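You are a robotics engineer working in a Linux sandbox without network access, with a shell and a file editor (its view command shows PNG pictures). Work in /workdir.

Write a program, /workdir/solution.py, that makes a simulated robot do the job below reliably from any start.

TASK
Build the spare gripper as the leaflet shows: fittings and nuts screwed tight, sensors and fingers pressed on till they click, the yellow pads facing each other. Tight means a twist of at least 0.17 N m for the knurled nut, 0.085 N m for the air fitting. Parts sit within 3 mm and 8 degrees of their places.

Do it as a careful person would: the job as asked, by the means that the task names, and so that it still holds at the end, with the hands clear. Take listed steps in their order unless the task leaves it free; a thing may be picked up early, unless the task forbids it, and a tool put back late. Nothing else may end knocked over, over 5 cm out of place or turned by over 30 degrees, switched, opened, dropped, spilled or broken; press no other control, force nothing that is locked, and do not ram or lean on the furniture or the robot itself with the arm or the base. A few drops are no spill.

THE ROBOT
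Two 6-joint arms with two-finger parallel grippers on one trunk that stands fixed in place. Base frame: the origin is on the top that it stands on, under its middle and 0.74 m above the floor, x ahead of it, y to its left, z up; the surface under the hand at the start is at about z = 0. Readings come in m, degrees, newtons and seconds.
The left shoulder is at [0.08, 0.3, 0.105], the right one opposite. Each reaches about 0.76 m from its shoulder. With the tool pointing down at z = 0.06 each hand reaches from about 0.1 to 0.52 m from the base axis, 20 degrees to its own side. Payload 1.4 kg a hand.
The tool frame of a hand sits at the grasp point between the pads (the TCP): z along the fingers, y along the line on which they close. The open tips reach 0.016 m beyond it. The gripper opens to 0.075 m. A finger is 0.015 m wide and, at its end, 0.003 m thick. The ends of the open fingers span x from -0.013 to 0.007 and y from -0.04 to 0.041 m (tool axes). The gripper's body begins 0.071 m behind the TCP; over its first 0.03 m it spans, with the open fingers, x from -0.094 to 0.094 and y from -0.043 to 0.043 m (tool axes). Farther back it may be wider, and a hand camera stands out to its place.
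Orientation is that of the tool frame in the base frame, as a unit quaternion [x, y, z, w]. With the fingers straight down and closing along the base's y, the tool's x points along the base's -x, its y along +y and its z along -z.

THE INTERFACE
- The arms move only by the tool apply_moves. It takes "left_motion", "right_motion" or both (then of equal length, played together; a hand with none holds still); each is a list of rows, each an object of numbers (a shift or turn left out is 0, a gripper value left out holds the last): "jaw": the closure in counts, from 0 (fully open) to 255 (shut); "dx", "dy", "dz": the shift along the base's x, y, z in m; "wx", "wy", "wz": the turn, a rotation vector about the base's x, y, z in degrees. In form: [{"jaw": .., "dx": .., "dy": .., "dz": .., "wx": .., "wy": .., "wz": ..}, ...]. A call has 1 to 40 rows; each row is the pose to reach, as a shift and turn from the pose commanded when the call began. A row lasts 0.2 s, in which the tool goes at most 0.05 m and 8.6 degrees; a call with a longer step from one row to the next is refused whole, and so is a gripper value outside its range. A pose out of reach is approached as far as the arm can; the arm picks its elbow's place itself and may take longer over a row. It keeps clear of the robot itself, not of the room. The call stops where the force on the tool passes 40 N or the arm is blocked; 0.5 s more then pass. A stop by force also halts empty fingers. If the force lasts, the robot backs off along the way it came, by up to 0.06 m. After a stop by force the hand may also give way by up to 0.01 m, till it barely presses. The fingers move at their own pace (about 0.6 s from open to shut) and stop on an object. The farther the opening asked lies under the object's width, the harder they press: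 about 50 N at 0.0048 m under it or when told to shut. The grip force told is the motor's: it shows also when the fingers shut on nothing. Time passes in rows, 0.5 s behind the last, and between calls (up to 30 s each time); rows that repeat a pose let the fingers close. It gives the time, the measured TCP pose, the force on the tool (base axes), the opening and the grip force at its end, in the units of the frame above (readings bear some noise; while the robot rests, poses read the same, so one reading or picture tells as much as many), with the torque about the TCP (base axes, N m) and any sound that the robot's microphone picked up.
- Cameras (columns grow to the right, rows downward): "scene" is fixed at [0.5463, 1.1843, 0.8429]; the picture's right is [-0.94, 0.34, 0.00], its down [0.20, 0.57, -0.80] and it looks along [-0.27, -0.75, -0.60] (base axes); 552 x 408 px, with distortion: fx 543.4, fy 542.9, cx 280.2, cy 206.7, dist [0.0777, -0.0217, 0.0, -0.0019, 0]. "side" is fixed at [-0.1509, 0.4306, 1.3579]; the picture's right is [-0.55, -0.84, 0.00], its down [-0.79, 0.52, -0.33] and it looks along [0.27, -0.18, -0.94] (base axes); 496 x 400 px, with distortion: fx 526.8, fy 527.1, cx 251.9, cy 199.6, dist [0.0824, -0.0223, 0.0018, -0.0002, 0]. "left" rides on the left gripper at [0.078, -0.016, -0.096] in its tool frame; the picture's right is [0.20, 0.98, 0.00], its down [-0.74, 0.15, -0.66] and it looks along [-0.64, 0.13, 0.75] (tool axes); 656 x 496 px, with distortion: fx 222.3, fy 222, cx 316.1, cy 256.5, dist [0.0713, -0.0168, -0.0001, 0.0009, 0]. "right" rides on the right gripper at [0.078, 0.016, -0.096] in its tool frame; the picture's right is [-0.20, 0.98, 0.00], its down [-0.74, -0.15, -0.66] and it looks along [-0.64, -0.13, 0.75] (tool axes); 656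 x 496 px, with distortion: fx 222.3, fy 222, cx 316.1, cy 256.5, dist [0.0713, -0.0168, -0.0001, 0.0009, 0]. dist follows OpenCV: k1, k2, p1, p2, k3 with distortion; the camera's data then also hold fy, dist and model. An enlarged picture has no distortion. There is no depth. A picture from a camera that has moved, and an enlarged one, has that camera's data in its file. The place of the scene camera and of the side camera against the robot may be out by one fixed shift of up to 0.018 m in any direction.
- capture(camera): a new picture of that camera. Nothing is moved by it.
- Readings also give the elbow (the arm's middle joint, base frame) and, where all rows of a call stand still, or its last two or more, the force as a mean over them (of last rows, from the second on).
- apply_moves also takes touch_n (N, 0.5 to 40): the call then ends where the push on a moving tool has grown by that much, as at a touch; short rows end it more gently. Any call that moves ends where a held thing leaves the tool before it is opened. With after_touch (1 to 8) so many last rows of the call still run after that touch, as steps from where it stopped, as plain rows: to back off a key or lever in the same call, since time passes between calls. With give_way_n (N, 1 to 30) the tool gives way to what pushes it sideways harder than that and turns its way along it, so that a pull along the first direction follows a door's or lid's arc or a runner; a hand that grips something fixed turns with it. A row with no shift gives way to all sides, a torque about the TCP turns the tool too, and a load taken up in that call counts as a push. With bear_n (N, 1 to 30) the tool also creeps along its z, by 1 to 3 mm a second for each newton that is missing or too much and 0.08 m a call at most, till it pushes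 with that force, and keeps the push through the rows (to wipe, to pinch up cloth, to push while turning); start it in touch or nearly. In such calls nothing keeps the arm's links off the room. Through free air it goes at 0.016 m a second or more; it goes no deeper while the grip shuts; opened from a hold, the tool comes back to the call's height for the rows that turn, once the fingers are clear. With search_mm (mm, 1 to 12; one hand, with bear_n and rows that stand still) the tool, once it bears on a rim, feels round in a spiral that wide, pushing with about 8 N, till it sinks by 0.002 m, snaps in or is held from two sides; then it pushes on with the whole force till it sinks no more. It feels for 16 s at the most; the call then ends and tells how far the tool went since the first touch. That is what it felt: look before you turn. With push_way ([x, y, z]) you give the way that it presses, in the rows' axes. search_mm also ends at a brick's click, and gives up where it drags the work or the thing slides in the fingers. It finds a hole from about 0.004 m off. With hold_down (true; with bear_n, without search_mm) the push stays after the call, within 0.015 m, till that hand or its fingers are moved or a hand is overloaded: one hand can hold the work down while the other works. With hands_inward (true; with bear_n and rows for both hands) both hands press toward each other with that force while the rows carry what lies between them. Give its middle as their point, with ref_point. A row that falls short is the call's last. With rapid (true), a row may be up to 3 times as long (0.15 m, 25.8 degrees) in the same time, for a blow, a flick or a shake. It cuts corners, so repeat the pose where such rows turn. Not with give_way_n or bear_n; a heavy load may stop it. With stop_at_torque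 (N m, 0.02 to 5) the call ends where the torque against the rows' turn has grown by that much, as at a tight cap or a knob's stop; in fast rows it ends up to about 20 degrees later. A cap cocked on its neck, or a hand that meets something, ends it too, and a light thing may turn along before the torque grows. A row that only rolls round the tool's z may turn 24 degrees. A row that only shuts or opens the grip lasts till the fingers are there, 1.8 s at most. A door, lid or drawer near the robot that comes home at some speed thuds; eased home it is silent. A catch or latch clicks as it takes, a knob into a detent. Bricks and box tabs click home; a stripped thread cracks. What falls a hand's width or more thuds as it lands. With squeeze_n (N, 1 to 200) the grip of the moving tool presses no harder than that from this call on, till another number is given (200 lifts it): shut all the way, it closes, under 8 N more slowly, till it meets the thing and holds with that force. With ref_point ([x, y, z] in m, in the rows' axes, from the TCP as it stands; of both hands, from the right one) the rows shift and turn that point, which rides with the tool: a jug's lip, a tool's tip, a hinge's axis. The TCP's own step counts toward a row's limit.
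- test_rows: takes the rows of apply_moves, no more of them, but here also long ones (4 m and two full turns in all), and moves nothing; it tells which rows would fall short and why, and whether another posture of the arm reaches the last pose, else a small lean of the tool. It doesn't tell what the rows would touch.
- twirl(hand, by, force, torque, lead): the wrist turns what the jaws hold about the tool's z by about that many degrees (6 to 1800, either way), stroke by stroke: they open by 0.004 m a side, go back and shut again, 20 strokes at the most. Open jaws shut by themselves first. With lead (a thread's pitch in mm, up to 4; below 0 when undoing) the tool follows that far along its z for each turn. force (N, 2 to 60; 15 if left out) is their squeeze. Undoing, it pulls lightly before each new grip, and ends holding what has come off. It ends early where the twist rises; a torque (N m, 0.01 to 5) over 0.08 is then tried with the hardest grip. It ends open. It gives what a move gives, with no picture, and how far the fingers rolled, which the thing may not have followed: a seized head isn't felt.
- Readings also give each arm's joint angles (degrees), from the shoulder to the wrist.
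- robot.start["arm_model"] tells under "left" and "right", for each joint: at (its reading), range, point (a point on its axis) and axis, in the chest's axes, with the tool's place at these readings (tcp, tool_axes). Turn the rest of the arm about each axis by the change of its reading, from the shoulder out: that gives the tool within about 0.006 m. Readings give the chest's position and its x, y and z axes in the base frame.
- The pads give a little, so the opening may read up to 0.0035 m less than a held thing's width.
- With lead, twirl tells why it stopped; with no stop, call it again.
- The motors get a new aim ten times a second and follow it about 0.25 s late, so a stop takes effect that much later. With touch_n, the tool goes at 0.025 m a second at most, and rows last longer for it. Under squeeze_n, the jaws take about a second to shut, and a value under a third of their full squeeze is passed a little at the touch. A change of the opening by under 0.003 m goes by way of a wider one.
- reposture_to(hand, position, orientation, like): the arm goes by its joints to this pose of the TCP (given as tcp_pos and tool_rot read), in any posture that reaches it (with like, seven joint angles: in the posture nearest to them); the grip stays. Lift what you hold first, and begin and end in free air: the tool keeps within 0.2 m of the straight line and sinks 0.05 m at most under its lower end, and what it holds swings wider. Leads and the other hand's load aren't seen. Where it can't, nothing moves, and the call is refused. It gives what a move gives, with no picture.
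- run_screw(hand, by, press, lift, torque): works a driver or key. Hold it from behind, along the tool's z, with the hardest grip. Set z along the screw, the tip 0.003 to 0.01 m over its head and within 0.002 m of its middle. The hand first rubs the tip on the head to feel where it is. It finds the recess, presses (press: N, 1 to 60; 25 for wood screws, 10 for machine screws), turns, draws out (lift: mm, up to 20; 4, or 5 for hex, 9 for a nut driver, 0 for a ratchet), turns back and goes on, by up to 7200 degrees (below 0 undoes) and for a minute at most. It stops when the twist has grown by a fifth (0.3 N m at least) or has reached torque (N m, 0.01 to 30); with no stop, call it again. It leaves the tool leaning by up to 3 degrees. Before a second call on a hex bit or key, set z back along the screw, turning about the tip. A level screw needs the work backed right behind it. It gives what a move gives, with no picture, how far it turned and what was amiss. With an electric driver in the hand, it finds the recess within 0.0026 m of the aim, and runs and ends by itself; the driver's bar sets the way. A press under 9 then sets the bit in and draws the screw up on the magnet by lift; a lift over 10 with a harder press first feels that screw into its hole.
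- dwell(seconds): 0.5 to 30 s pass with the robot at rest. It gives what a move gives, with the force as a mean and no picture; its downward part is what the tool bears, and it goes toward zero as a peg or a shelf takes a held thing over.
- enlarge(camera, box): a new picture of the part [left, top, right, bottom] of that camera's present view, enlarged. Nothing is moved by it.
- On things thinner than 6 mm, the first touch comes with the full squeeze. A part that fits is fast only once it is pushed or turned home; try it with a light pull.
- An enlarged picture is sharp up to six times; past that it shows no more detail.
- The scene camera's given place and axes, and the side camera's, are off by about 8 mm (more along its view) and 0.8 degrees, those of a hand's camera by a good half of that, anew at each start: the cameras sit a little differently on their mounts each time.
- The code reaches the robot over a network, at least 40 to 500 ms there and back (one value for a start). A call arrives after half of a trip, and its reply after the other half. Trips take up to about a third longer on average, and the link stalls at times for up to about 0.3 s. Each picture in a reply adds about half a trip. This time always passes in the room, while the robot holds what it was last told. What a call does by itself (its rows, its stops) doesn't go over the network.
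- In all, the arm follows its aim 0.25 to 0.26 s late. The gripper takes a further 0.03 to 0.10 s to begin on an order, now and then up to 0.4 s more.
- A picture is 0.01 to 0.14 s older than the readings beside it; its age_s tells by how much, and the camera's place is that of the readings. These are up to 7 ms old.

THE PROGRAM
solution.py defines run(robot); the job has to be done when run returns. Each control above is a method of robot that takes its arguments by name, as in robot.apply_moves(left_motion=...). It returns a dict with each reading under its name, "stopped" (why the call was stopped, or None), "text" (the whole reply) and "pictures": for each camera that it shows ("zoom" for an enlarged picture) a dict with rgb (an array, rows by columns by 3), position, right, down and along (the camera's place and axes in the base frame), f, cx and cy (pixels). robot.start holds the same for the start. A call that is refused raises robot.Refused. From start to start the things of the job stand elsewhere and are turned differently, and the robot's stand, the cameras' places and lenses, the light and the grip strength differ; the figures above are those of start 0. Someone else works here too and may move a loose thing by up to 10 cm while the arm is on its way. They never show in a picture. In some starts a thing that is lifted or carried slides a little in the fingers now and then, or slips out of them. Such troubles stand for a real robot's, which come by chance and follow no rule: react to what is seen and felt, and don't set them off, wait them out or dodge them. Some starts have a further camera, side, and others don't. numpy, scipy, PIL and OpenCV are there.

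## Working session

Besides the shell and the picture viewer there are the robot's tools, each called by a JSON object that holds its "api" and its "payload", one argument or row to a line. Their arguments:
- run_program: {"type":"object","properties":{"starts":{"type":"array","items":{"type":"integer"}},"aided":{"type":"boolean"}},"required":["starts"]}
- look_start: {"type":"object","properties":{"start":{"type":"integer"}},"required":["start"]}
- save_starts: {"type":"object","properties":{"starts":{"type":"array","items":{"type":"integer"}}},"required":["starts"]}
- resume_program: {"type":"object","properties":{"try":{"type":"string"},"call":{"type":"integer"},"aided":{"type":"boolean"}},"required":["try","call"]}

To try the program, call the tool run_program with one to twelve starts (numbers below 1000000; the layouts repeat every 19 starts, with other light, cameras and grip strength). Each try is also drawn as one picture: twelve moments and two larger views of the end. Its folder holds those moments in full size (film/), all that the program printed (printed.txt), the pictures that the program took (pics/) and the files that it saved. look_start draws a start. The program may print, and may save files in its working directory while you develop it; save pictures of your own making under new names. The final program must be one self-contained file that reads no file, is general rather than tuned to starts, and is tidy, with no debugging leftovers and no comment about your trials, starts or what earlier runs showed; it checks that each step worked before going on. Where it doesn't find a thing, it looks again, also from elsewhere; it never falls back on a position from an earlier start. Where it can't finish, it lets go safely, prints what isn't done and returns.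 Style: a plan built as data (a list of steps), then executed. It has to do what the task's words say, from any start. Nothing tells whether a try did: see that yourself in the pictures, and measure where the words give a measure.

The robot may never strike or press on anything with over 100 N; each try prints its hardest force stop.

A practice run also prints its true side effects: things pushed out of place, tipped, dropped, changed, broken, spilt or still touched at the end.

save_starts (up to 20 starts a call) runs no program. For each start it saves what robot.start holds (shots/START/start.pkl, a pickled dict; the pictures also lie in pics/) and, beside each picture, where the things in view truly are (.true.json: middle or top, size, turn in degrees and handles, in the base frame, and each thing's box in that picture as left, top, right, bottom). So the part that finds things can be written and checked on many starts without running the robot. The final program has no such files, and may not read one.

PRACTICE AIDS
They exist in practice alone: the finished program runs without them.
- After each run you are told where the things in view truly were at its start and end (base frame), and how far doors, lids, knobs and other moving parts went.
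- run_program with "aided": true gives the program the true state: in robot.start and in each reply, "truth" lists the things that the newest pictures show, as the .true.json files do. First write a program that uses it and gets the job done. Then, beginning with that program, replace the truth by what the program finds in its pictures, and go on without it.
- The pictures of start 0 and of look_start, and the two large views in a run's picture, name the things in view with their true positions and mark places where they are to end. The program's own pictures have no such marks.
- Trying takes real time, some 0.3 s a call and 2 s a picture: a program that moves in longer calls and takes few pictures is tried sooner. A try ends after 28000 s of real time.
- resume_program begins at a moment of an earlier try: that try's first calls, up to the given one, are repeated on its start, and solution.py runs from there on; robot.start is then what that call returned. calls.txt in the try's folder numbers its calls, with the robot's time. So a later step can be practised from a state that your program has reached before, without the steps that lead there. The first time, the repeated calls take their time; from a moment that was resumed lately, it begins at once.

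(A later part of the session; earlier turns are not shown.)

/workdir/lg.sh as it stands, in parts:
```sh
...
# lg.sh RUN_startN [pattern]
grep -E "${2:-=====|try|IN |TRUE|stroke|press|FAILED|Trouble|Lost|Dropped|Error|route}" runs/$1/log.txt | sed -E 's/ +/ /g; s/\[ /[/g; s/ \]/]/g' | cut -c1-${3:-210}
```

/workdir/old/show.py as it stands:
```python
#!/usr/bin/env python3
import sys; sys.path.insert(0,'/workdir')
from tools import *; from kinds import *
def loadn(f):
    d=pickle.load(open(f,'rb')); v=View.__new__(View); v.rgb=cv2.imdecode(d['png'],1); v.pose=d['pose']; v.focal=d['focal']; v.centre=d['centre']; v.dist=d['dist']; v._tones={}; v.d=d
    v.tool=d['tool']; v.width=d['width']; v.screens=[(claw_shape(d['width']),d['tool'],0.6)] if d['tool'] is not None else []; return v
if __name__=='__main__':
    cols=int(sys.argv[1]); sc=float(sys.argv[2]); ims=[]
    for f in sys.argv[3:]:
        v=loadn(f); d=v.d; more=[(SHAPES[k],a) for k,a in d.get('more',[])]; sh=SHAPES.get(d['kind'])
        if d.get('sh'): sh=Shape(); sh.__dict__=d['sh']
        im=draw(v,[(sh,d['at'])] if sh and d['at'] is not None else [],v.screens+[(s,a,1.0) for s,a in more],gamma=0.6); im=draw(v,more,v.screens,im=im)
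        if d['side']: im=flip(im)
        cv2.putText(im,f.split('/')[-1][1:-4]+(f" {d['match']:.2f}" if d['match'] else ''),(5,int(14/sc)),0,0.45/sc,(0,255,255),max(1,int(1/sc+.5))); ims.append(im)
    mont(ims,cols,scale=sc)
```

```bash
cd /workdir && cat sight.py kinds.py shapes.py
```

```text
from shapes import *

# Log colour against the table's (green, red over green, blue over green), and the spread of each.
PAINTS = {"table": ((-0.03, 0, 0), (0.13, 0.035, 0.035)), "shade": ((-0.3, 0, 0), (0.3, 0.035, 0.035)),
          "grey": ((-0.1, 0.13, -0.12), (0.45, 0.04, 0.04)), "slate": ((-0.85, 0.12, -0.08), (0.3, 0.04, 0.04)),
          "mirror": ((-0.3, 0.03, -0.04), (0.5, 0.08, 0.07)), "black": ((-2.8, 0.1, -0.07), (0.7, 0.2, 0.2)),
          "orange": ((-0.55, 1.02, -1.7), (0.4, 0.12, 0.5)), "yellow": ((0.1, 0.24, -2.3), (0.45, 0.08, 0.7)),
          "brass": ((-0.65, 0.37, -1.2), (0.65, 0.09, 0.42)), "blue": ((0, -0.27, 0.3), (0.35, 0.1, 0.08)),
          "coal": ((-1.5, 0.08, -0.06), (0.35, 0.07, 0.07))}
COATS = {"bare": ("table", "shade"), "grey": ("grey", "slate"), "slate": ("slate", "coal"),
         "black": ("black", "coal", "slate"), **{name: (name,) for name in ("orange", "yellow", "brass", "blue")}}


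def chroma(rgb):
    tones = np.log(cv2.GaussianBlur(rgb.astype(np.float32), (0, 0), 1.0) + 4)
    return tones - tones[..., 1:2] * np.float32((1, 0, 1))


def pixel_grid(view, step):
    return np.mgrid[step // 2:view.rgb.shape[0]:step, step // 2:view.rgb.shape[1]:step][::-1].reshape(2, -1).T


def silhouette(view, shape, at, canvas=None, values=None):
    """Draws the solids of a shape, the nearest last, each with its paint's value. Steel mirrors but on its top."""
    canvas = np.zeros(view.rgb.shape[:2], np.uint8) if canvas is None else canvas
    solids = [(carry(at, corners), coat) for corners, _, coat in shape.solids]
    for corners, coat in sorted(solids, key=lambda solid: -np.linalg.norm(solid[0].mean(0) - view.pose[:3, 3])):
        if ((corners - view.pose[:3, 3]) @ view.pose[:3, 2]).min() > 5:
            pixels = (view.project(corners) * 8).round().astype(np.int32)
            if values and coat == "steel":
                cv2.fillConvexPoly(canvas, cv2.convexHull(pixels), values["chrome"], shift=3)
                pixels = pixels[corners[:, 2] > corners[:, 2].max() - min(3.0, 0.5 * np.ptp(corners[:, 2]))]
            cv2.fillConvexPoly(canvas, cv2.convexHull(pixels), values[coat] if values else 1, shift=3)
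    return canvas


def grown(mask, radius):
    size = 2 * int(max(radius, 1)) + 1
    return cv2.dilate(mask.astype(np.uint8), cv2.getStructuringElement(cv2.MORPH_ELLIPSE, (size, size))) > 0


def table_colour(views):
    """The commonest colour of the table in front of the robot, as one camera renders it."""
    tones = []
    for view in views:
        pixels = pixel_grid(view, 8)
        x, y, _ = view.hit(pixels).T
        tones.append(chroma(view.rgb)[tuple(pixels[(x > 60) & (x < 400) & (np.abs(y) < 400)].T[::-1])])
    tones = np.vstack(tones)
    mode = np.median(tones, 0)
    for width in (0.15, 0.08, 0.05, 0.03, 0.03):
        mode = np.average(tones, 0, np.exp(-0.5 * (((tones - mode) / (width, 0.5, width)) ** 2).sum(1)))
    return mode


class Paints:
    """For each pixel of a view, how likely it shows each paint."""

    def __init__(self, view, table):
        red, green, blue = cv2.split((chroma(view.rgb) - table).astype(np.float32))
        self.free = ~grown(silhouette(view, *view.screens[0][:2]), 4) if view.screens else np.ones(red.shape, bool)
        weight = np.exp(-0.5 * (red ** 2 + blue ** 2) / 0.04 ** 2 - 0.5 * (green / 0.6) ** 2) * self.free
        smooth = lambda image: cv2.blur(cv2.blur(image.astype(np.float32), (41, 41)), (41, 41))
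        green = green - smooth(weight * green) / (smooth(weight) + 0.01)
        odds = {name: np.exp(-0.5 * sum(((tone - m) / s) ** 2 for tone, m, s in zip((green, red, blue), mean, spread)))
                / np.prod(spread) ** 0.8 for name, (mean, spread) in PAINTS.items()}
        total = sum(odds.values()) + 0.1
        self.shares = {coat: (255 * sum(odds[name] for name in names) / total).astype(np.uint8) for coat, names in COATS.items()}
        self.shares["steel"] = self.shares["grey"]

    def share(self, coat, window=np.s_[:]):
        return self.shares[coat][window].astype(np.float32) / 255


def likeness(view, shape, at, screens=()):
    """How well a shape's paints fill its outline, with bare table around (0 to 1), and how much of it is in view."""
    corners, eye = carry(at, shape.corners()), view.pose[:3, 3]
    if ((corners - eye) @ view.pose[:3, 2]).min() < 30:
        return 0.0, 0.0
    coats = {coat: i + 1 for i, coat in enumerate(sorted({coat for _, _, coat in shape.solids} | {"chrome"}))}
    margin, pixels = int(np.clip(4 * view.scale(at[:3, 3]), 4, 18)), view.project(corners)
    low, high = pixels.min(0) - margin, pixels.max(0) + margin
    (left, top), (right, bottom) = np.clip([low, high + 1], 0, view.rgb.shape[1::-1]).astype(int)
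    if min(right - left, bottom - top) < margin:
        return 0.0, 0.0
    window = np.s_[top:bottom, left:right]
    labels, free = silhouette(view, shape, at, values=coats)[window], view.paints.free[window]
    rim = grown(labels, margin) & ~grown(labels, margin / 2)
    for other, where, _ in screens:
        outside = ~grown(silhouette(view, other, where)[window], 2)
        rim &= outside
        if other.hides(carry(inv(where), eye), carry(inv(where), corners)).any():
            free = free & outside
    owns = {coat: (labels == label) & free for coat, label in coats.items() if coat != "chrome"}
    fills = [(view.paints.share(coat, window)[own].mean(), own.sum() ** 0.7) for coat, own in owns.items() if own.any()]
    if not fills:
        return 0.0, 0.0
    shares, weights = np.array(fills).T
    around = (view.paints.share("bare", window)[rim & free].sum() + 10) / ((rim & free).sum() + 20)
    seen = free[labels > 0].mean() * min(labels.size / np.prod(high - low), 1)
    return np.exp(np.average(np.log(shares + 0.03), weights=weights)) * (0.25 + 0.75 * around), seen


def overlay(views, coat, others, grid, size, levels):
    """For some levels, maps of a paint outside the other parts: its mean share in the views, and the share they agree on.

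    grid takes a map's cells to x and y.
    """
    totals = np.zeros((len(levels), size[1], size[0], 3), np.float32)
    columns, rows = (np.arange(count, dtype=np.float32) for count in size)
    for view in views:
        known = np.zeros(view.rgb.shape[:2], np.uint8)
        for part in others:
            silhouette(view, part.shape, part.at, known)
        free = (view.paints.free & ~grown(known, 2)).astype(np.float32)
        share = cv2.blur(view.paints.share(coat), (2, 2))
        key = cv2.merge([share * free, np.log(share + 0.02) * free, free])
        camera = np.c_[np.r_[np.diag(view.focal), [[0, 0]]], np.r_[view.centre, 1]] @ inv(view.pose)[:3]
        for total, level in zip(totals, levels):
            warp = np.c_[camera[:, :2], camera[:, 3] + camera[:, 2] * level] @ grid
            depth = np.add.outer(rows * np.float32(warp[2, 1]), columns * np.float32(warp[2, 0])) + np.float32(warp[2, 2])
            weight = np.where((depth > 60) & (depth < 520), 250 / depth.clip(60), 0)
            total += cv2.warpPerspective(key, warp, size, flags=cv2.INTER_LINEAR | cv2.WARP_INVERSE_MAP) * weight[..., None]
    shares, logs, weights = np.moveaxis(totals, -1, 0)
    return [dict(zip(levels, maps)) for maps in ((shares + 0.03) / (weights + 0.2), np.exp((logs - 0.2) / (weights + 0.2)))]


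class Stance:
    """One way in which a kind of part rests on the table, with probe points in and around its main paint."""

    def __init__(self, shape, coat, rest, period):
        self.shape, self.coat, self.rest = shape, coat, rest
        self.upright = rest[2, 2] > 0.9
        corners = carry(rest, np.vstack([points for points, _, paint in shape.solids if paint == coat]))
        self.size = np.ptp(corners, axis=0)[:2].max()
        self.step = max(2.0, self.size / 28)
        self.yaws = np.arange(0, period, 6.0 if self.size > 100 else 10.0 if self.size > 50 else 15.0) if period else Z[:1]
        low, high, margin = corners.min(0), corners.max(0), max(1.5 * self.step, 3.5)
        cloud = np.random.default_rng(0).uniform(low - 2 * margin, high + 2 * margin, (20000, 3))
        cloud[:, 2] = high[2] - 0.8 - 5 * np.floor((high[2] - cloud[:, 2]) / 5)
        local = carry(inv(rest), cloud)
        inner = cloud[(shape.distance(local, coat) < -0.5) & (shape.distance(local + 10 * rest[2, :3]) > 0)]
        levels, counts = np.unique(inner[:, 2], return_counts=True)
        self.levels, count = levels[np.argsort(-counts)[:3]], 15 if self.size > 100 else 8 if self.size > 30 else 4
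        around = cloud[np.abs(shape.distance(local) - 1.5 * margin) < 0.5 * margin]
        sector = np.argmax((around - (low + high) / 2) / (high - low + 3 * margin) @ np.array([X, Y, -X, -Y]).T, 1)
        self.probes = [points[np.isin(points[:, 2], self.levels)][:count * (4 if points is inner else 1)]
                       for points in [inner] + [around[sector == k] for k in range(4)]]

    def sweep(self, views, area, others, most):
        """Likely spots in an area (x, x, y, y) by paint alone: for each its score and a few poses."""
        border = int(np.linalg.norm(np.vstack(self.probes)[:, :2], axis=1).max() / self.step) + 1
        width, height = (int((area[i + 1] - area[i]) / self.step) + 1 for i in (0, 2))
        grid = np.array([[self.step, 0, area[0] - border * self.step], [0, self.step, area[2] - border * self.step], [0, 0, 1]])
        mean, agreed = overlay(views, self.coat, others, grid, (width + 2 * border, height + 2 * border), self.levels)

        def paint(maps, probes, yaw):
            cells = (probes @ turn(Z * yaw).T / self.step).round().astype(int) + border
            return sum(maps[z][y:y + height, x:x + width] for (x, y, _), z in zip(cells, probes[:, 2])) / len(probes)

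        scores = np.zeros((len(self.yaws), height, width), np.float32)
        for score, yaw in zip(scores, self.yaws):
            sides = [paint(agreed, probes, yaw) for probes in self.probes[1:]]
            score += paint(mean, self.probes[0], yaw) - 0.15 * sum(sides) - 0.4 * np.max(sides, 0)
        spots, near = [], int((0.5 * self.size + 5) / self.step)
        while len(spots) < most and scores.max() > 0.2:
            _, y, x = np.unravel_index(scores.argmax(), scores.shape)
            top, left = max(y - near, 0), max(x - near, 0)
            local, poses = scores[:, top:y + near, left:x + near], []
            spots.append((local.max(), poses))
            while len(poses) < 6 and local.max() > 0.7 * spots[-1][0]:
                j, y, x = np.unravel_index(local.argmax(), local.shape)
                poses.append(flat(area[0] + (left + x) * self.step, area[2] + (top + y) * self.step, 0, self.yaws[j]) @ self.rest)
                local[np.abs(wrap(self.yaws - self.yaws[j])) < 25] = 0
            local[:] = 0
        return spots


class Sighting:
    """A shape fitted in a view, starting from a pose; worth (0 to 1) tells how convincing it is."""

    def __init__(self, view, shape, start, spread, reach, screens=()):
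        self.view, self.shape, self.screens = view, shape, screens
        self.at, self.match, certainty = fit(view, shape, start, spread, reach, view.screens + list(screens))
        self.noise = np.linalg.inv(certainty - 0.999 * np.diag(1 / np.asarray(spread, float) ** 2))
        self.relative = inv(view.pose) @ self.at

    @cached_property
    def likeness(self):
        return likeness(self.view, self.shape, self.view.pose @ self.relative, self.screens)

    @property
    def seen(self):
        return self.likeness[1]

    @property
    def worth(self):
        return (self.match * self.likeness[0]) ** 0.5


def seek(view, shape, guess, spread, span, screens=(), spins=(0,), by="worth"):
    """The best sighting of a shape within span mm of a guess."""
    starts = [at for spin in spins
              for at in likely_places(view, shape, guess @ flat(0, 0, 0, spin), span, view.screens + list(screens))]
    return max((Sighting(view, shape, at, spread, span / 8 + 1, screens) for at in starts), key=attrgetter(by))
from sight import *


class Kind:
    """A kind of part: its looks, how many there are and how it may rest.

    period is the turn after which it looks the same (0: round); bases are the heights of its frame when upright;
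    falls are the turns by which it can tip over.
    """

    def __init__(self, name, count, shape, coat, period, bases=(0.0,), falls=()):
        self.name, self.count, self.shape, self.period = name, count, shape, period
        self.middle = (shape.corners().min(0) + shape.corners().max(0)) / 2
        self.reach = np.linalg.norm(shape.corners() - self.middle, axis=1).max()
        self.stances = [Stance(shape, coat, pose(Z * base), period if period > 60 else 0) for base in bases]
        for fall in falls:
            tipped = pose(rot=turn(fall)) @ pose(-self.middle)
            rest = pose(-Z * carry(tipped, shape.corners())[:, 2].min()) @ tipped
            self.stances.append(Stance(shape, coat, rest, 0 if rest[2, 2] < -0.9 else 360))

    def spin(self, at, like):
        """The turn about the part's own axis that changes nothing of its looks and brings a pose nearest to another."""
        angle = yaw_of(inv(at) @ like)
        return flat(0, 0, 0, angle - (wrap(angle, self.period) if self.period else 0))


KINDS = {kind.name: kind for kind in (
    Kind("housing", 1, housing_shape(), "grey", 360, [TOP]),
    Kind("cover", 1, cover_shape(), "orange", 180, [12.0, 0.0]),
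    Kind("holder", 1, holder_shape(), "grey", 180),
    Kind("sensor", 2, sensor_shape(), "yellow", 0, falls=[90 * Y]),
    Kind("fitting", 2, fitting_shape(), "blue", 60, falls=[90 * X]),
    Kind("nut", 2, nut_shape(), "brass", 0, falls=[90 * Y, 180 * Y]),
    Kind("pinion", 1, pinion_shape(), "brass", 0, falls=[90 * Y]),
    Kind("finger", 2, finger_shape(), "black", 360, falls=[90 * Y, -90 * Y, 90 * X, -90 * X]),
    Kind("rack", 2, rack_shape(), "steel", 360, falls=[90 * X, -90 * X]),
    Kind("dowel", 2, dowel_shape(), "steel", 0, falls=[90 * Y]))}
REST = Kind("cover rest", 1, rest_shape(), "grey", 180)


class Calibration:
    """Kalman filter over both arms' errors and the places of the parts.

    For each arm: joint offsets (6), the stand's shift and lean (6), the camera's seat (6) and the tool's length.
    """
    ARM = 19

    def __init__(self):
        self.state = np.tile(np.r_[0, 0.75, 0.1, 0, 0, 0, 2, 0, -4, 0, -0.9, 0, np.zeros(6), -2.5], 2)
        arm = np.r_[0.3, 0.35, 0.25, 2.3, 1.1, 2.5, 1.2, 2, 1.3, 0.2, 0.4, 0.2, 6, 6, 6, 0.5, 0.5, 0.5, 1.3]
        self.spread = np.diag(np.tile(arm, 2) ** 2)

    def add(self, count):
        """Room for so many more numbers; gives their indices."""
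        self.state, self.spread = np.pad(self.state, (0, count)), np.pad(self.spread, (0, count))
        return np.arange(len(self.state) - count, len(self.state))

    def reset(self, indices, values, spread):
        self.state[indices] = values
        self.spread[indices, :] = self.spread[:, indices] = 0
        self.loosen(indices, spread)

    def loosen(self, indices, spread):
        self.spread[indices, indices] += np.asarray(spread, float) ** 2

    def update(self, misfit, noise, indices, gate=np.inf):
        """Takes in a measurement unless it is too surprising; misfit(state) is how far a state is from explaining it."""
        state, nudges = self.state, 0.01 * np.eye(len(self.state))[indices]
        slopes = np.zeros((len(noise), len(state)))
        for _ in range(2):
            base = misfit(state)
            slopes[:, indices] = np.array([misfit(state + step) - base for step in nudges]).T / 0.01
            news = base + slopes @ (self.state - state)
            total = slopes @ self.spread @ slopes.T + noise
            gain = self.spread @ slopes.T @ np.linalg.inv(total)
            state = self.state - gain @ news
        if news @ np.linalg.solve(total, news) > gate:
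            return False
        self.state, self.spread = state, self.spread - gain @ total @ gain.T
        return True


class Part:
    """One part. While it rests on the table, its place and turn are in the calibration."""

    def __init__(self, kind, calibration, worth=1.0):
        self.kind, self.calibration, self.worth = kind, calibration, worth
        self.slot, self.stance = calibration.add(3), None

    @property
    def shape(self):
        return self.kind.shape

    def put(self, at, stance, spread=(40, 40, 20)):
        place = at @ inv(stance.rest)
        self.stance = stance
        self.calibration.reset(self.slot, (place[0, 3], place[1, 3], yaw_of(place)), spread)

    def pose(self, state):
        x, y, yaw = state[self.slot]
        return flat(x, y, 0, yaw) @ self.stance.rest

    @property
    def at(self):
        return self.pose(self.calibration.state)

    @property
    def middle(self):
        return carry(self.at, self.kind.middle)

    def learn(self, sighting, gate=30):
        """Takes a sighting of this part into the calibration; tells whether it fitted in."""
        view = sighting.view.hand.place(sighting.view)
        seen = view.pose @ sighting.relative
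        relative = sighting.relative @ self.kind.spin(seen, self.at)
        ray, large = seen[:3, 3] - view.pose[:3, 3], self.stance.size > 100
        noise = 9 * sighting.noise + np.diag([0.6, 0.6, 0.45] + ([0.25, 0.25, 0.2] if large else [9, 9, 1])) ** 2
        noise[:3, :3] += np.outer(ray, ray) * (0.002 if large else 0.025) ** 2
        fitted = self.calibration.update(
            lambda state: gap(view.corrector(state) @ view.hand.mount(state) @ relative, self.pose(state)),
            noise, np.r_[view.hand.share, self.slot], gate)
        view.hand.place(view)
        return fitted


def neighbours(kind, at, parts):
    """The other parts near a part at a pose, as screens that may hide something of it."""
    return [(part.shape, part.at, 0.5) for part in parts
            if 0 < np.linalg.norm(part.middle - carry(at, kind.middle)) < part.kind.reach + kind.reach + 30]


class Candidate:
    """A guess at a resting part, judged in every view that shows it."""

    def __init__(self, kind, stance, at, views, others):
        self.kind, self.stance, self.at, self.screens = kind, stance, at, neighbours(kind, at, others)
        shown = [(view, *likeness(view, kind.shape, at, self.screens)) for view in views
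                 if view.inside(view.project(self.middle), -40) and 0 < view.scale(self.middle) / view.focal[0] * 520 > 1]
        self.views = [view for view, _, seen in shown if seen > 0.3]
        self.worth = self.mean([(view, like, seen) for view, like, seen in shown if seen > 0.3])

    @property
    def middle(self):
        return carry(self.at, self.kind.middle)

    def mean(self, scores):
        """The mean of the views' scores; a view counts by its size, and for less if it disagrees."""
        weights = [seen ** 2 * min(view.scale(self.middle), 2.0) * (0.5 + score) for view, score, seen in scores]
        return (np.dot(weights, [score for _, score, _ in scores]) + 0.06) / (sum(weights) + 0.2)

    def judge(self, slack=1.0):
        """Fits the edges in each view; slack widens the play that the cameras' poses are given."""
        tilt = slack * 0.5 if self.stance.upright else 4.0
        spread, self.sightings = (4 * slack, 4 * slack, 1.5 * slack, tilt, tilt, 10), []
        merit, step = lambda sighting: sighting.worth * sighting.seen, self.stance.step
        first = [seek(view, self.kind.shape, self.at, spread, 2 * step + 4, self.screens) for view in self.views]
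        self.at = max(first, key=merit).at
        for own in first:
            shared = Sighting(own.view, self.kind.shape, self.at, spread, step, self.screens)
            near = np.abs(gap(own.at @ self.kind.spin(own.at, self.at), self.at)).max() < 7
            self.sightings.append(max(own, shared, key=merit) if near else shared)
        self.sightings.sort(key=merit, reverse=True)
        self.worth = self.mean([(s.view, s.worth, s.seen) for s in self.sightings])
        return self

    def clashes(self, part):
        return part.kind is not REST and min(part.shape.distance(carry(inv(part.at), self.middle[None]))[0],
                                             self.kind.shape.distance(carry(inv(self.at), part.middle[None]))[0]) < 3


def spot(kind, stances, views, area, others, most, slack=1.0):
    """The likeliest candidates for a kind of part where none of the other parts is, the best first."""
    spots = []
    for stance in stances:
        for score, poses in stance.sweep(views, area, others, 4 * kind.count + 12 * (stance.size < 15)):
            guesses = sorted((Candidate(kind, stance, at, views, others) for at in poses), key=lambda c: -c.worth)
            if guesses[0].worth > 0.2 and not any(map(guesses[0].clashes, others)):
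                spots.append((score + guesses[0].worth, [c for c in guesses[:2] if c.views and c.worth > 0.8 * guesses[0].worth]))
    spots.sort(key=lambda pair: -pair[0])
    return sorted((c.judge(slack) for _, guesses in spots[:most] for c in guesses), key=lambda c: -c.worth)
from vis import *

TOP = 38.0  # height of the housing's top face; the housing's frame lies in that face


def housing_shape():
    s = Shape(2.0).block(-85, 85, -33.9, 33.9, -27.4, -12, "b")
    s.loop([(-85, -33.9, 0), (85, -33.9, 0), (85, 33.9, 0), (-85, 33.9, 0)])
    s.block(-41.9, 41.9, -68.9, -33.9, -27.4, 0.2, "tsb")
    s.paint("slate").block(-39.9, 39.9, 33.9, 64, -27.4, 0.1, "tsb").paint("grey")
    for k in (1, -1):
        s.block(k * 58.2, k * 85, -33.9, 33.9, -12, 0).block(-58.2, 58.2, k * 25.2, k * 33.9, -12, 0)
        s.block(k * 15, k * 58.2, -9.5, 9.5, -12, -0.4).block(k * 38.35, k * 58.2, -k * 9.5, -k * 25.2, -12, -0.4, "t")
        s.line((k * 58.2, -33.9, 0), (k * 58.2, 33.9, 0)).line((-58.2, k * 25.2, 0), (58.2, k * 25.2, 0))
        s.line((k * 15, -9.5, -0.4), (k * 15, 9.5, -0.4)).line((k * 15, k * 9.5, -0.4), (k * 58.2, k * 9.5, -0.4))
        s.line((k * 85, 33.9, 0), (k * 85, 33.9, -27.4)).line((k * 85, -33.9, 0), (k * 85, -33.9, -27.4))
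        s.ring(5.3, 0, k * 71.15, -k * 18).ring(6.55, 0.2, k * 25, -53.9).ring(6.4, 0.1, k * 25, 52.2)
        s.barrel(2.7, 0, 21.35, k * 71.2, k * 14.1, "st")
    return s.barrel(2.95, -12, 7)


def cover_shape():
    s = Shape(2.0).paint("orange").block(-85, 85, -27.9, 27.9, 0, 8, "tsb").ring(7.8, 8)
    for k in (1, -1):
        s.ring(5.7, 8, k * 71.2, -k * 18).ring(3.6, 8, k * 71.2, k * 14.1)
        s.loop([(k * x, k * y, 8) for x, y in ((18.1, 10.7), (54.2, 10.7), (54.2, 24), (18.1, 24))])
    return s


def fitting_shape():
    s = Shape(0.7).paint("blue").barrel(7.97, 32.3, 36, edges="st").ring(3.96, 36).paint("chrome")
    s.barrel(6.3, 1.3, 8, edges="sb").barrel(8.27, 24.2, 32.3, edges="st")
    corners = [(10.4 * np.cos(a), 10.4 * np.sin(a)) for a in np.arange(6) * np.pi / 3]
    for z in (8, 24.2):
        s.loop([(x, y, z) for x, y in corners])
    for x, y in corners:
        s.line((x, y, 8), (x, y, 24.2))
    return s.solid([(x, y, z) for x, y in corners for z in (8, 24.2)])


def pinion_shape():
    return Shape(0.7).paint("brass").barrel(6.9, 12, 26, edges="st").ring(3.3, 26).barrel(10.1, 0, 12, edges="sb")


def rack_shape():
    s = Shape(1.0).paint("steel").block(-38, 38, -7.2, 7.2, 0, 11.5, "tsb").block(-32.8, -19.2, -5.3, 5.3, 11.5, 21.5, "st")
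    return s.block(-30.5, -21.5, -4.5, 4.5, 21.5, 35, "st").block(-29, -23, -3, 3, 35, 36, "t")


def dowel_shape():
    return Shape(0.6).paint("steel").barrel(5, 1.2, 26.7, edges="stb").ring(3.7, 28).barrel(3.7, 0, 28, edges="")


def nut_shape():
    return Shape(0.7).paint("brass").barrel(12.1, 6.3, 17.8, edges="stb").ring(3.4, 18).barrel(7.5, 0, 6.3, edges="sb")


def sensor_shape():
    s = Shape(0.7).paint("yellow").barrel(7.95, 17.6, 38, edges="sb").ring(6.5, 40.3).paint("chrome")
    return s.barrel(5.95, 0.5, 17.6, edges="sb").barrel(4.6, 38, 47, edges="st").ring(3.6, 47)


def finger_shape():
    s = Shape(1.2).paint("yellow").block(7.8, 10.4, -1.95, 17.6, 40, 67, "tsb")
    s.paint("black").block(-10.15, 7.8, -18.5, 18.5, 0, 20.8, "tsb")
    root = [(-10.15, -2.9, 20.8), (7.8, -2.9, 20.8), (7.8, 18.6, 20.8), (-10.15, 18.6, 20.8)]
    tip = [(-2.7, -2.9, 68), (7.8, -2.9, 68), (7.8, 18.6, 68), (-2.7, 18.6, 68)]
    for a, b in zip(root, tip):
        s.line(a, b)
    waist = list(0.6 * np.array(root) + 0.4 * np.array(tip))
    return s.loop(tip).solid(root + waist).solid(waist + tip)


def holder_shape():
    s = Shape(2.0).block(-66, 66, -42, 42, 0, 26, "tsb")
    for x in (-48, 0, 48):
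        s.ring(6.5, 26, x, -24).ring(6.5, 26, x, 24)
    return s


def rest_shape():
    return Shape().block(-65, -55, -34, 34, 0, 12).block(55, 65, -34, 34, 0, 12)


def mast_shape():
    return Shape().barrel(49, 0, 31).barrel(40, 31, 88).barrel(19, 88, 900)


@lru_cache
def claw_shape(width):
    """The robot's own two fingers at an opening, in the tool's frame."""
    s = Shape(1.0)
    for k in (1, -1):
        def at(*corners):
            return [(x, k * (width / 2 + y), z) for x, y, z in corners]
        s.line(*at((6.5, 3.0, 11.1), (6.5, 7.4, -13.5))).line(*at((6.5, 7.4, -13.5), (6.5, 20.5, -45)))
        s.line(*at((6.5, -0.3, 11.1), (6.5, 2.7, -45))).line(*at((-6.1, -0.3, 12.75), (-43.2, 1.5, -30)))
        s.line(*at((6.7, -0.3, 12.8), (6.7, 3.0, 12.8)))
        s.solid(at((6.5, -0.3, 12.8), (6.5, 3, 12.8), (4, -0.3, 15), (-4, -0.3, 15), (-4, 3, 15),
                   (6.5, 7.4, -13.5), (6.5, 1, -13.5), (-29, 0.8, -13.5), (-29, 7.4, -13.5)))
        s.solid(at((6.5, 7.4, -13.5), (6.5, 1, -13.5), (-29, 0.8, -13.5), (-29, 7.4, -13.5),
                   (6.5, 3, -52), (6.5, 23.5, -52), (-62, 2.5, -52), (-62, 23.5, -52)))
    return s.block(-94, 7, -50, 50, -100, -64)
```

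```bash
cd /workdir && for s in 101 102 104 105; do echo "--- $s"; awk '/===== first knurled/,/===== first sensor/' runs/027_start$s/log.txt | grep -E "=====|range|try|TROUBLE|route" | sed -E 's/ +/ /g; s/\[ /[/g; s/ \]/]/g' | cut -c1-170; done
```

```text
--- 101
[434 565s] ===== first knurled nut cpu 99
[436 570s] route right -1.6 lean 0 None
[451 585s] range nut -0.13 [-0.89 -6.47 13.27]
[459 593s] try 0 settled [-0.19 0.03 -0.44] landed [0.17 -0.31 6.51] end [0.17 -0.31 6.51 -1.05 -0.31 0.12] f [-1.2 0.1 -0.4] 
[551 738s] ===== second knurled nut cpu 121
[553 742s] route right -3.0 lean 0 None
[567 757s] range nut 0.17 [-2.45 -5.14 13.57]
[577 767s] try 0 settled [-0.19 -0.15 -0.76] landed [-1.21 0.21 6.75] end [-1.21 0.21 6.75 -0.7 -0.66 0.15] f [1.5 0.5 0.] 
[673 916s] ===== first sensor cpu 142
--- 102
[727 1095s] ===== first knurled nut cpu 140
[729 1100s] route left -2.5 lean 0 None
[749 1127s] range nut 1.71 [-3.32 3.52 15.11]
[757 1137s] try 0 settled [0.33 0.04 1.08] landed [-0.21 -0.12 12.76] end [-0.21 -0.12 12.76 0.04 0.17 -0.14] f [-4.2 0.3 2.] 
[766 1148s] try 1 settled [-0.89 0.23 -0.56] landed [1.02 0.09 5.22] end [1.02 0.09 5.22 0.42 1.26 0.14] f [-4.2 1.6 -2.9] 
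[852 1312s] ===== second knurled nut cpu 162
[854 1317s] route left -1.5 lean 0 None
[868 1334s] range nut 1.36 [0.51 4.17 14.76]
[875 1344s] try 0 settled [-0.08 0.07 0.32] landed [-0.01 -0.75 12.57] end [-0.01 -0.75 12.57 1.41 1.03 -0.18] f [0.3 0.3 3.7] 
[880 1351s] try 1 settled [-0.4 -0.19 -0.92] landed [0.1 0.41 12.47] end [0.1 0.41 12.47 0.98 0.81 0.04] f [0.7 0.3 6.9] 
[886 1358s] try 2 settled [-0.48 -0. -0.33] landed [-0.78 -1.11 12.57] end [-0.78 -1.11 12.57 0.74 0.51 -0.04] f [-2.5 2.4 6.4] 
[890 1364s] try 3 settled [0.24 0.12 -0.27] landed [0.63 -0.61 12.54] end [0.63 -0.61 12.54 0.41 0.84 -0.06] f [0.4 -0.1 8.4] 
[894 1369s] try 4 settled [-0.16 0.45 -0.49] landed [-1.14 -0.5 12.52] end [-1.14 -0.5 12.52 0.83 1.09 -0.2] f [2.9 0. 7.3] 
[899 1374s] range nut 1.48 [2.13 4.78 14.88]
[906 1384s] try 5 settled [0.33 0.37 0.18] landed [-0.06 -0.62 12.46] end [-0.06 -0.62 12.46 0.59 0.77 0.12] f [0.4 0.1 5.5] 
[912 1392s] try 6 settled [0.28 0.37 -0.13] landed [-0.03 0.81 12.28] end [-0.03 0.81 12.28 0.52 0.8 -0.06] f [-2. 1.2 5.9] 
[916 1397s] try 7 settled [-0.06 0.11 -1.27] landed [-0.94 -1.03 12.34] end [-0.94 -1.03 12.34 0.91 1.01 -0.2] f [-0.7 1. 6.3] 
[925 1408s] try 8 settled [-0.92 0.51 -0.63] landed [1.7 -0.58 5.22] end [1.7 -0.58 5.22 1.19 1.43 0.14] f [0.2 0. 0.1] 
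[1019 1584s] ===== first sensor cpu 189
--- 104
[594 721s] ===== first knurled nut cpu 106
[596 726s] route left 3.6 lean 0 None
[614 744s] range nut 0.07 [-3.8 -4.31 13.47]
[624 755s] try 0 settled [0.44 0.25 0.67] landed [0.28 0.75 13.22] end [0.28 0.75 13.22 0.1 0.13 -0.04] f [-0.7 0.7 2.3] 
[635 765s] try 1 settled [-0.02 -0.66 0.74] landed [-0.64 0.32 10.93] end [-1.62 1.04 4.97 0.13 0.09 0.] f [2.5 -1. 2.9] 
[725 912s] ===== second knurled nut cpu 128
[728 921s] route right 23.4 lean 0 [250. -60. 0.]
[746 946s] route left -2.3 lean 0 None
[762 963s] range nut -0.16 [-6.02 -4.82 13.24]
[773 974s] try 0 settled [-0.21 0.19 0.25] landed [0.31 0.55 12.91] end [0.31 0.55 12.91 -0.17 0.07 0.03] f [-1.5 -0.3 2.] 
[781 981s] try 1 settled [0.09 -0.25 -0.42] landed [-0.25 0.76 12.26] end [-0.25 0.76 12.26 -0.48 0.01 -0.04] f [-1. -0.2 3.7] 
[788 988s] try 2 settled [-0.02 0.09 0.36] landed [0.98 0.77 13.15] end [0.98 0.77 13.15 -0.31 0.11 -0.03] f [-0.4 1.5 4.5] 
[795 994s] try 3 settled [-0.24 -0.28 -0.7] landed [-0.44 1.3 12.48] end [-0.44 1.3 12.48 -0.31 0.08 -0.07] f [-0.9 1. 4.7] 
[804 1003s] try 4 settled [0.86 -0.13 0.57] landed [-0.19 -0.64 12.89] end [-0.19 -0.64 12.89 -0.49 0.34 0.18] f [-0.4 0.4 3.3] 
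[807 1005s] range nut -0.35 [-3.2 -4.07 13.05]
[819 1017s] try 5 settled [0.05 -0.32 0.47] landed [-0.18 1.08 13.05] end [-0.18 1.08 13.05 -0.75 0.02 0.02] f [-3.8 1.3 1.2] 
[825 1023s] try 6 settled [0.3 -0.5 -0.16] landed [-1.55 -0.9 12.98] end [-1.55 -0.9 12.98 -0.26 -0.03 -0.05] f [-2.2 0.7 3.9] 
[835 1032s] try 7 settled [0.26 0.24 -0.44] landed [1.59 0.5 12.78] end [1.59 0.5 12.78 0.01 -0.11 -0.16] f [-1.6 0.7 3.7] 
[845 1041s] try 8 settled [-0.09 -0.51 0.08] landed [-0.97 0.46 6.28] end [-0.97 0.46 6.28 -1.34 0.25 -0.2] f [-1.1 0.3 -0.8] 
[942 1194s] ===== first sensor cpu 158
--- 105
[491 741s] ===== first knurled nut cpu 110
[493 746s] route left -2.9 lean 0 None
[507 763s] range nut -0.63 [-4.41 2.81 12.77]
[515 773s] try 0 settled [-0.09 -0.07 -0.08] landed [0.18 0.14 13.22] end [0.18 0.14 13.22 0.17 0.11 -0.07] f [-0.1 0.6 6.6] 
[520 779s] try 1 settled [-0.24 0.43 -0.24] landed [0.35 0.21 13.84] end [0.35 0.21 13.84 -0.38 0.5 0.24] f [-0.6 -0.5 5.4] 
[529 790s] try 2 settled [-1.16 -0.05 -1.23] landed [1.05 0.1 13.21] end [1.05 0.1 13.21 -0.49 0.84 -0.02] f [-0.7 0.3 3.8] 
[535 797s] try 3 settled [0.24 -0.41 -0.17] landed [0.24 1.24 13.16] end [0.24 1.24 13.16 -0.43 0.84 0.04] f [-2.4 -0.8 4.1] 
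[538 801s] try 4 settled [0.16 -0.27 -0.18] landed [-0.73 0.46 13.29] end [-0.73 0.46 13.29 -0.36 0.59 -0.06] f [-2.2 -0.6 4.5] 
[541 804s] range nut -0.62 [-3.16 2.95 12.78]
[548 813s] try 5 settled [-0.21 0.26 -0.75] landed [1.37 0.08 13.13] end [1.37 0.08 13.13 -0.29 0.98 -0.16] f [-1.3 0.1 6.] 
[554 820s] try 6 settled [0.15 0.32 0.25] landed [-0. 0.03 13.54] end [-0. 0.03 13.54 -0.11 0.33 -0.01] f [-1. 0.2 5.8] 
[561 829s] try 7 settled [-0.1 0.16 -1.33] landed [0.03 -1.13 13.57] end [0.03 -1.13 13.57 -0.25 0.76 0.18] f [-1.2 -0.9 4.8] 
[569 838s] try 8 settled [-0.31 0.42 -0.11] landed [0.36 0.33 13.1] end [0.36 0.33 13.1 -0.32 0.44 0.11] f [-2.1 0.5 6.4] 
[573 843s] try 9 settled [0.33 0.08 -1.03] landed [-1.46 -0.33 13.38] end [-1.46 -0.33 13.38 -0.36 0.52 0.11] f [-0.7 -0.1 5.3] 
[576 846s] range nut -0.65 [-2.67 2.55 12.75]
[584 857s] try 10 settled [0.14 0.09 0.46] landed [1.12 -1.09 13.18] end [1.12 -1.09 13.18 0.08 0.75 0.04] f [-0.8 -1.1 5.9] 
[588 862s] try 11 settled [0.52 0.17 -0.55] landed [-0.7 0.97 13.66] end [-0.7 0.97 13.66 -0.5 0.66 0.02] f [-3.9 -0.8 4.8] 
[593 868s] try 12 settled [0.07 0.31 -0.69] landed [-0.85 -1.67 13.51] end [-0.85 -1.67 13.51 -0.16 0.45 0.04] f [-1.6 0.3 5.9] 
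[603 879s] try 13 settled [-1.27 -0.33 -1.3] landed [2.21 1.17 6.05] end [2.21 1.17 6.05 -0.44 1.57 -0.02] f [-0.5 0.5 -0.3] 
[694 1045s] ===== second knurled nut cpu 136
[696 1050s] route left 3.5 lean 0 None
[709 1069s] range nut 0.64 [-4.94 -3.84 14.04]
[719 1081s] try 0 settled [-0.32 -0.84 0.53] landed [-0.39 0.77 12.9] end [-0.39 0.77 12.9 -2.93 2.21 -0.3] f [-1.1 0.3 10.5] 
[726 1089s] try 1 settled [0.48 0.01 0.15] landed [0.01 -0.54 11.94] end [0.01 -0.54 11.94 -3.04 2.42 -0.01] f [-0.8 0.8 10.4] 
[732 1096s] try 2 settled [0.08 -0.11 -0.74] landed [0.31 0.33 12.42] end [0.31 0.33 12.42 -3.14 2.47 0.09] f [-0.2 0. 14.5] 
[739 1105s] try 3 settled [-0.44 -0.22 -0.59] landed [-0.24 1.31 5.38] end [-0.24 1.31 5.38 -3. 3.25 0.24] f [-4.1 -0.3 2.4] 
[928 1390s] ===== first sensor cpu 174
```

```bash
cd /workdir && for s in 101 102 103 104 105 106 107 108 110; do echo "--- $s"; grep -E "centre|CHECK (rack|finger)|range (rack|finger)" runs/027_start$s/log.txt | sed -E 's/ +/ /g; s/\[ /[/g; s/ \]/]/g; s/ yaw.*//; s/^\[[0-9]+ [0-9]+s\] //' | cut -c1-100 | grep -v "^range" | tr '\n' ';'; echo; done
```

```text
--- 101
centre -0.45 TRUE [-1.2 0.1 0.];CHECK rack [-1.23 0.14 0.11] 0.56 TRUE [-1.2 0.1 0.];centre 0.4 TRUE [-0.8 -0.4 0.];CHECK rack [-0.24 0.75 0.81] 0.5 TRUE [-0.8 -0.4 0.];centre -0.62 TRUE [-0.7 -0.7 0.];CHECK finger [-1.03 0.35 -0.09] 0.74 TRUE [-0.7 -0.7 0.];centre 0.9 TRUE [-0.4 0.6 -1.];CHECK finger [0.01 0.11 -0.34] 0.71 TRUE [-0.2 -0.4 0.];
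--- 102
centre -0.06 TRUE [-0.6 -0.3 0.];CHECK rack [-0.95 0.22 0.4] 0.59 TRUE [-0.6 -0.3 0.];centre 0.95 TRUE [-0.8 0.5 0.];CHECK rack [-0.15 -0.09 0.15] 0.65 TRUE [-0.8 0.5 0.];centre 0.31 TRUE [-1.8 -0.4 -1.];CHECK finger [-0.64 0.07 -0.19] 0.8 TRUE [-1.8 0.6 0.];centre 0.19 TRUE [-2.8 -0.2 0.];CHECK finger [-0.67 -0.19 -0.18] 0.8 TRUE [-2.7 0.8 0.];
--- 103
centre 0.48 TRUE [-1. 0.4 0.];CHECK rack [-0.07 0.04 0.12] 0.58 TRUE [-1. 0.4 0.];centre -1.75 TRUE [-2.6 -0. 0.];centre -1.07 TRUE [-2.3 0.9 0.];centre -0.14 TRUE [-1.3 0.6 0.];CHECK rack [-0.72 0.4 0.02] 0.68 TRUE [-1.3 0.6 0.];centre -0.35 TRUE [-0.7 -2.5 -1.];CHECK finger [-0.23 0.07 -0.18] 0.82 TRUE [0.9 -0.9 0.];centre 0.13 TRUE [-0.9 -0.9 -1.];CHECK finger [-0.28 -0.06 -0.12] 0.77 TRUE [-1.8 -0.6 0.];
--- 104
centre 0.27 TRUE [2. -0.6 0.];CHECK rack [0.97 -0.04 -0.03] 0.69 TRUE [2. -0.6 0.];centre -1.43 TRUE [-1.6 -0.3 0.];centre -1.32 TRUE [-1.6 -0.3 0.];centre -1.11 TRUE [-0.6 -0.2 0.];CHECK rack [0.05 0.45 0.02] 0.55 TRUE [0.4 -0.1 0.];centre -0.38 TRUE [1.3 -0.3 -1.];CHECK finger [0.4 0.3 -0.31] 0.75 TRUE [1.3 -0.3 0.];centre -0.23 TRUE [0.2 -0.4 -1.];CHECK finger [0.34 0.14 -0.1] 0.76 TRUE [-0.8 -0.6 0.];
--- 105
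centre -1.69 TRUE [-1.8 1.3 0.];centre -0.87 TRUE [-0.5 0.7 0.];CHECK rack [-1.4 0.04 0.07] 0.7 TRUE [-1.5 0.4 0.];centre -0.01 TRUE [-1.2 1.1 0.];CHECK rack [-0.82 0.34 0.29] 0.63 TRUE [-1.2 1.1 0.];centre -1.51 TRUE [-0.8 0.9 -1.];centre -1.77 TRUE [-0.8 0.9 -1.];centre -1.27 TRUE [-0.8 0.9 -1.];CHECK finger [-1.77 -0.01 -0.45] 0.8 TRUE [-1.8 0.6 0.];centre -1.4 TRUE [-2.5 0.3 -1.];centre -1.58 TRUE [-1.6 0.6 -1.];centre -1.36 TRUE [-1.6 0.6 -1.];CHECK finger [-1.32 0.11 -0.17] 0.83 TRUE [-2.5 0.3 0.];
--- 106
centre -2.43 TRUE [-3. -0.8 0.];centre -1.19 TRUE [-2. -1. 0.];centre 0.32 TRUE [-0. -1.2 0.];CHECK rack [0.29 0.05 0.1] 0.69 TRUE [-0. -1.2 0.];centre 0.77 TRUE [-0.6 -0.7 0.];CHECK rack [0.37 0.28 0.31] 0.63 TRUE [-0.6 -0.7 0.];centre 2.69 TRUE [1.9 0.9 -1.];centre 2.94 TRUE [1.9 0.9 -1.];centre 2.1 TRUE [1.9 0.9 -1.];CHECK finger [0.79 0.95 -0.6] 0.82 TRUE [0.8 -0.5 0.];centre 0.03 TRUE [-0.2 0.5 -1.];CHECK finger [-0.39 0.05 -0.15] 0.81 TRUE [-1.3 -0.4 0.];
--- 107
centre -2.95 TRUE [-3.3 0.2 0.];centre -2.55 TRUE [-2.3 -0.1 0.];centre -0.75 TRUE [-0.4 -0.5 0.];CHECK rack [0.37 -0.18 0.21] 0.62 TRUE [-0.2 0.5 0.];centre -0.72 TRUE [-0.7 -0.2 0.];CHECK rack [0.38 0.64 0.83] 0.63 TRUE [-0.5 0.8 0.];centre -0.88 TRUE [-1. 0.7 -1.];CHECK finger [-0.19 0.51 -0.19] 0.83 TRUE [0. 0.5 0.];centre 1.52 TRUE [1.2 0.3 -1.];centre 1.84 TRUE [1. -0.6 -1.];centre 1.44 TRUE [1. -0.6 -1.];CHECK finger [1.9 -0.02 -0.37] 0.84 TRUE [1. -0.6 -1.];centre 1.44 TRUE [1. -0.6 -1.];centre 1.57 TRUE [1. -0.6 -1.];centre 0.38 TRUE [-0.2 -1.4 -1.];CHECK finger [0.78 0.12 -0.12] 0.79 TRUE [0. -0.4 0.];
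--- 108
centre 0.75 TRUE [0.2 -0.1 0.];CHECK rack [-0.37 -0.99 -0.96] 0.65 TRUE [0.2 -0.1 0.];centre 0.19 TRUE [-1.9 0.2 0.];CHECK rack [-1.78 0.01 -0.1] 0.63 TRUE [-1.9 0.2 0.];centre 0.49 TRUE [-1.1 -0.6 0.];CHECK finger [-0.34 0.37 -0.25] 0.71 TRUE [-0.3 0.1 0.];centre -2.85 TRUE [-3.6 -0.5 -1.];centre -0.62 TRUE [-3. -1.3 0.];CHECK finger [-1.14 0.06 -0.39] 0.75 TRUE [-2.2 -0.6 0.];
--- 110
centre 1.91 TRUE [0.4 0.1 0.];centre 1.24 TRUE [-0.4 -0.4 0.];centre 1.56 TRUE [-1. 0.4 0.];CHECK rack [-0.91 -0.26 -0.11] 0.58 TRUE [-1. 0.4 0.];centre -2.02 TRUE [-2.8 0.5 0.];centre -1.18 TRUE [-2.3 -0.4 0.];centre -0.1 TRUE [-1.4 0.2 0.];CHECK rack [-0.82 0.01 -0.01] 0.69 TRUE [-0.9 -0.7 0.];centre -0.25 TRUE [-1.8 -1.2 0.];CHECK finger [-1.19 -0.12 -0.48] 0.81 TRUE [-0.9 -0.6 0.];centre 0.36 TRUE [-1.8 -0.2 0.];CHECK finger [-0.87 -0.53 -0.37] 0.8 TRUE [-1.8 -0.2 0.];
```

```bash
cd /workdir && cat show.py; awk '/===== first knurled/,/try 2/' runs/027_start105/log.txt | head -40 | sed -E 's/ +/ /g; s/\[ /[/g; s/ \]/]/g' | cut -c1-170; ls runs/027_start105/ | grep -E "n05[01]"; grep -h VERDICT runs/027_start*/log.txt | sed -E 's/,+/,/g; s/\[,/[/g; s/,\]/]/g' | grep -oE "(rac|fin)\[[^]]*\]" | paste -sd' ' | fold -w 200
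```

```text
#!/usr/bin/env python3
import sys; sys.path.insert(0,'/workdir')
from tools import *; from kinds import *
SHAPES={k:v.shape for k,v in KINDS.items()}
def loadn(f):
    d=pickle.load(open(f,'rb')); v=View.__new__(View); v.rgb=cv2.imdecode(d['png'],1); v.pose=d['pose']; v.focal=d['focal']; v.centre=d['centre']; v.dist=d['dist']; v._tones={}; v.d=d
    v.tool=d['tool']; v.width=d['width']; v.screens=[(claw_shape(d['width']),d['tool'],0.6)] if d['tool'] is not None else []; return v
if __name__=='__main__':
    cols=int(sys.argv[1]); sc=float(sys.argv[2]); ims=[]
    for f in sys.argv[3:]:
        v=loadn(f); d=v.d; more=[(SHAPES[k],a) for k,a in d.get('more',[])]; sh=SHAPES.get(d['kind'])
        if d.get('sh'): sh=Shape(); sh.__dict__=d['sh']
        im=draw(v,[(sh,d['at'])] if sh and d['at'] is not None else [],v.screens+[(s,a,1.0) for s,a in more],gamma=0.6); im=draw(v,more,v.screens,im=im)
        if d['side']: im=flip(im)
        cv2.putText(im,f.split('/')[-1][1:-4]+(f" {d['match']:.2f}" if d['match'] else ''),(5,int(14/sc)),0,0.45/sc,(0,255,255),max(1,int(1/sc+.5))); ims.append(im)
    mont(ims,cols,scale=sc)
[491 741s] ===== first knurled nut cpu 110
[491 741s] travel left 4 2.0 [305.69 33.11 69.]
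[493 746s] see nut [1.37 -3.07 -2.41 -0.11 -0.01 -0.15] 0.65 0.72
[493 746s] route left -2.9 lean 0 None
[496 749s] see nut [-0.01 -0.95 -1.26 -0.53 -0.18 -0.29] 0.7 0.66
[496 749s] at grasp [-0.31 -0.19 -2.23 -0.12 0.27 -0.17] true [0.3 2.6] yaw -175.0 tilt 0
[497 751s] gripped p [306.01 31.16 25.53] lag [-0.1 0.4 0.4] f [0. 0.4 1.7] tq [-0.02 -0.02 0.] w 22.2 g 50 
[500 753s] held 0.69 news [-3.23 0.65 1.97 -1.1 -1.57 -0.01] surprise 5.0 taken [-1.84 0.2 0.02 -0.26 -1. 0.01]
[500 753s] travel left 1 3.1 [316.78 283.92 107.68]
[502 757s] housing [0.33 0.24 -2.13 0.5 -2.14 -0.44] 0.56
[502 757s] held 0.87 news [-3.19 0.36 2.15 0.37 -1.36 -0.01] surprise 2.5 taken [-1.53 0.11 0.03 0.25 -0.34 -0.]
[507 763s] housing [0.26 0.24 -0.05 0.07 0.23 0.07] 0.55
[507 763s] held 0.72 news [-1.94 0.13 0.97 0.74 -0.22 -0.] surprise 0.9 taken [-1.23 0.09 -0.02 0.26 0.05 0.01]
[507 763s] range nut -0.63 [-4.41 2.81 12.77]
[511 767s] housing [-0.02 -0.85 0.34 0.02 0.44 -0.14] 0.56
[511 767s] held 0.75 news [-1.8 0.09 0.85 0.62 0.03 -0.] surprise 0.8 taken [-1.21 0.07 -0.02 0.2 0.12 -0.01]
[515 773s] try 0 settled [-0.09 -0.07 -0.08] landed [0.18 0.14 13.22] end [0.18 0.14 13.22 0.17 0.11 -0.07] f [-0.1 0.6 6.6] 
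[517 774s] housing [0.07 0.38 0.18 0.16 0.52 0.3] 0.55
[517 774s] held 0.75 news [-1.8 0.12 0.8 0.67 -0.04 -0.] surprise 0.9 taken [-1.22 0.09 -0.03 0.25 0.1 0.01]
[520 779s] try 1 settled [-0.24 0.43 -0.24] landed [0.35 0.21 13.84] end [0.35 0.21 13.84 -0.38 0.5 0.24] f [-0.6 -0.5 5.4] 
[522 781s] housing [-0.01 0.47 0.11 -0.12 -0.48 -0.22] 0.56
[522 781s] held 0.74 news [-1.74 0.14 0.75 0.6 0.04 -0.] surprise 0.8 taken [-1.2 0.1 -0.04 0.25 0.12 0.01]
[529 790s] try 2 settled [-1.16 -0.05 -1.23] landed [1.05 0.1 13.21] end [1.05 0.1 13.21 -0.49 0.84 -0.02] f [-0.7 0.3 3.8] 
n0500_held.pkl
n0502_held.pkl
n0502_housing.pkl
n0507_held.pkl
n0507_housing.pkl
n0511_held.pkl
n0511_housing.pkl
n0517_held.pkl
n0517_housing.pkl
```

```bash
cd /workdir && ./show.py 2 0.9 runs/027_start105/n0511_held.pkl runs/027_start105/n0511_housing.pkl runs/027_start105/n0502_housing.pkl runs/027_start105/n0500_held.pkl; grep -h VERDICT runs/027_start101/log.txt | cut -c1-600
```

```text
[811 1087s] VERDICT fit,[,0.3,-0.2,,0.,]y-55t0 fit,[,0.,,-0.5,,0.,]y-39t0 pin,[,0.5,-0.3,,0.,]y108t0 rac,[-0.9,-0.1,,0.,]y0t0 rac,[-0.2,,0.,,,0.,]y0t0 dow,[0.1,0.1,0.,]y131t0 dow,[-0.1,-1.,,,0.,]y143t0 cov,[,0.5,-0.3,,0.,]y1t0 nut,[-0.1,-0.2,,0.,]y-70t0 nut,[,0.1,-0.7,,0.,]y-107t0 sen,[-0.5,-0.8,,0.,]y-140t0 sen,[-0.7,-1.1,,0.,]y93t0 fin,[-0.7,-0.7,,0.,]y0t0 fin,[-0.2,-0.4,,0.,]y1t0
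```

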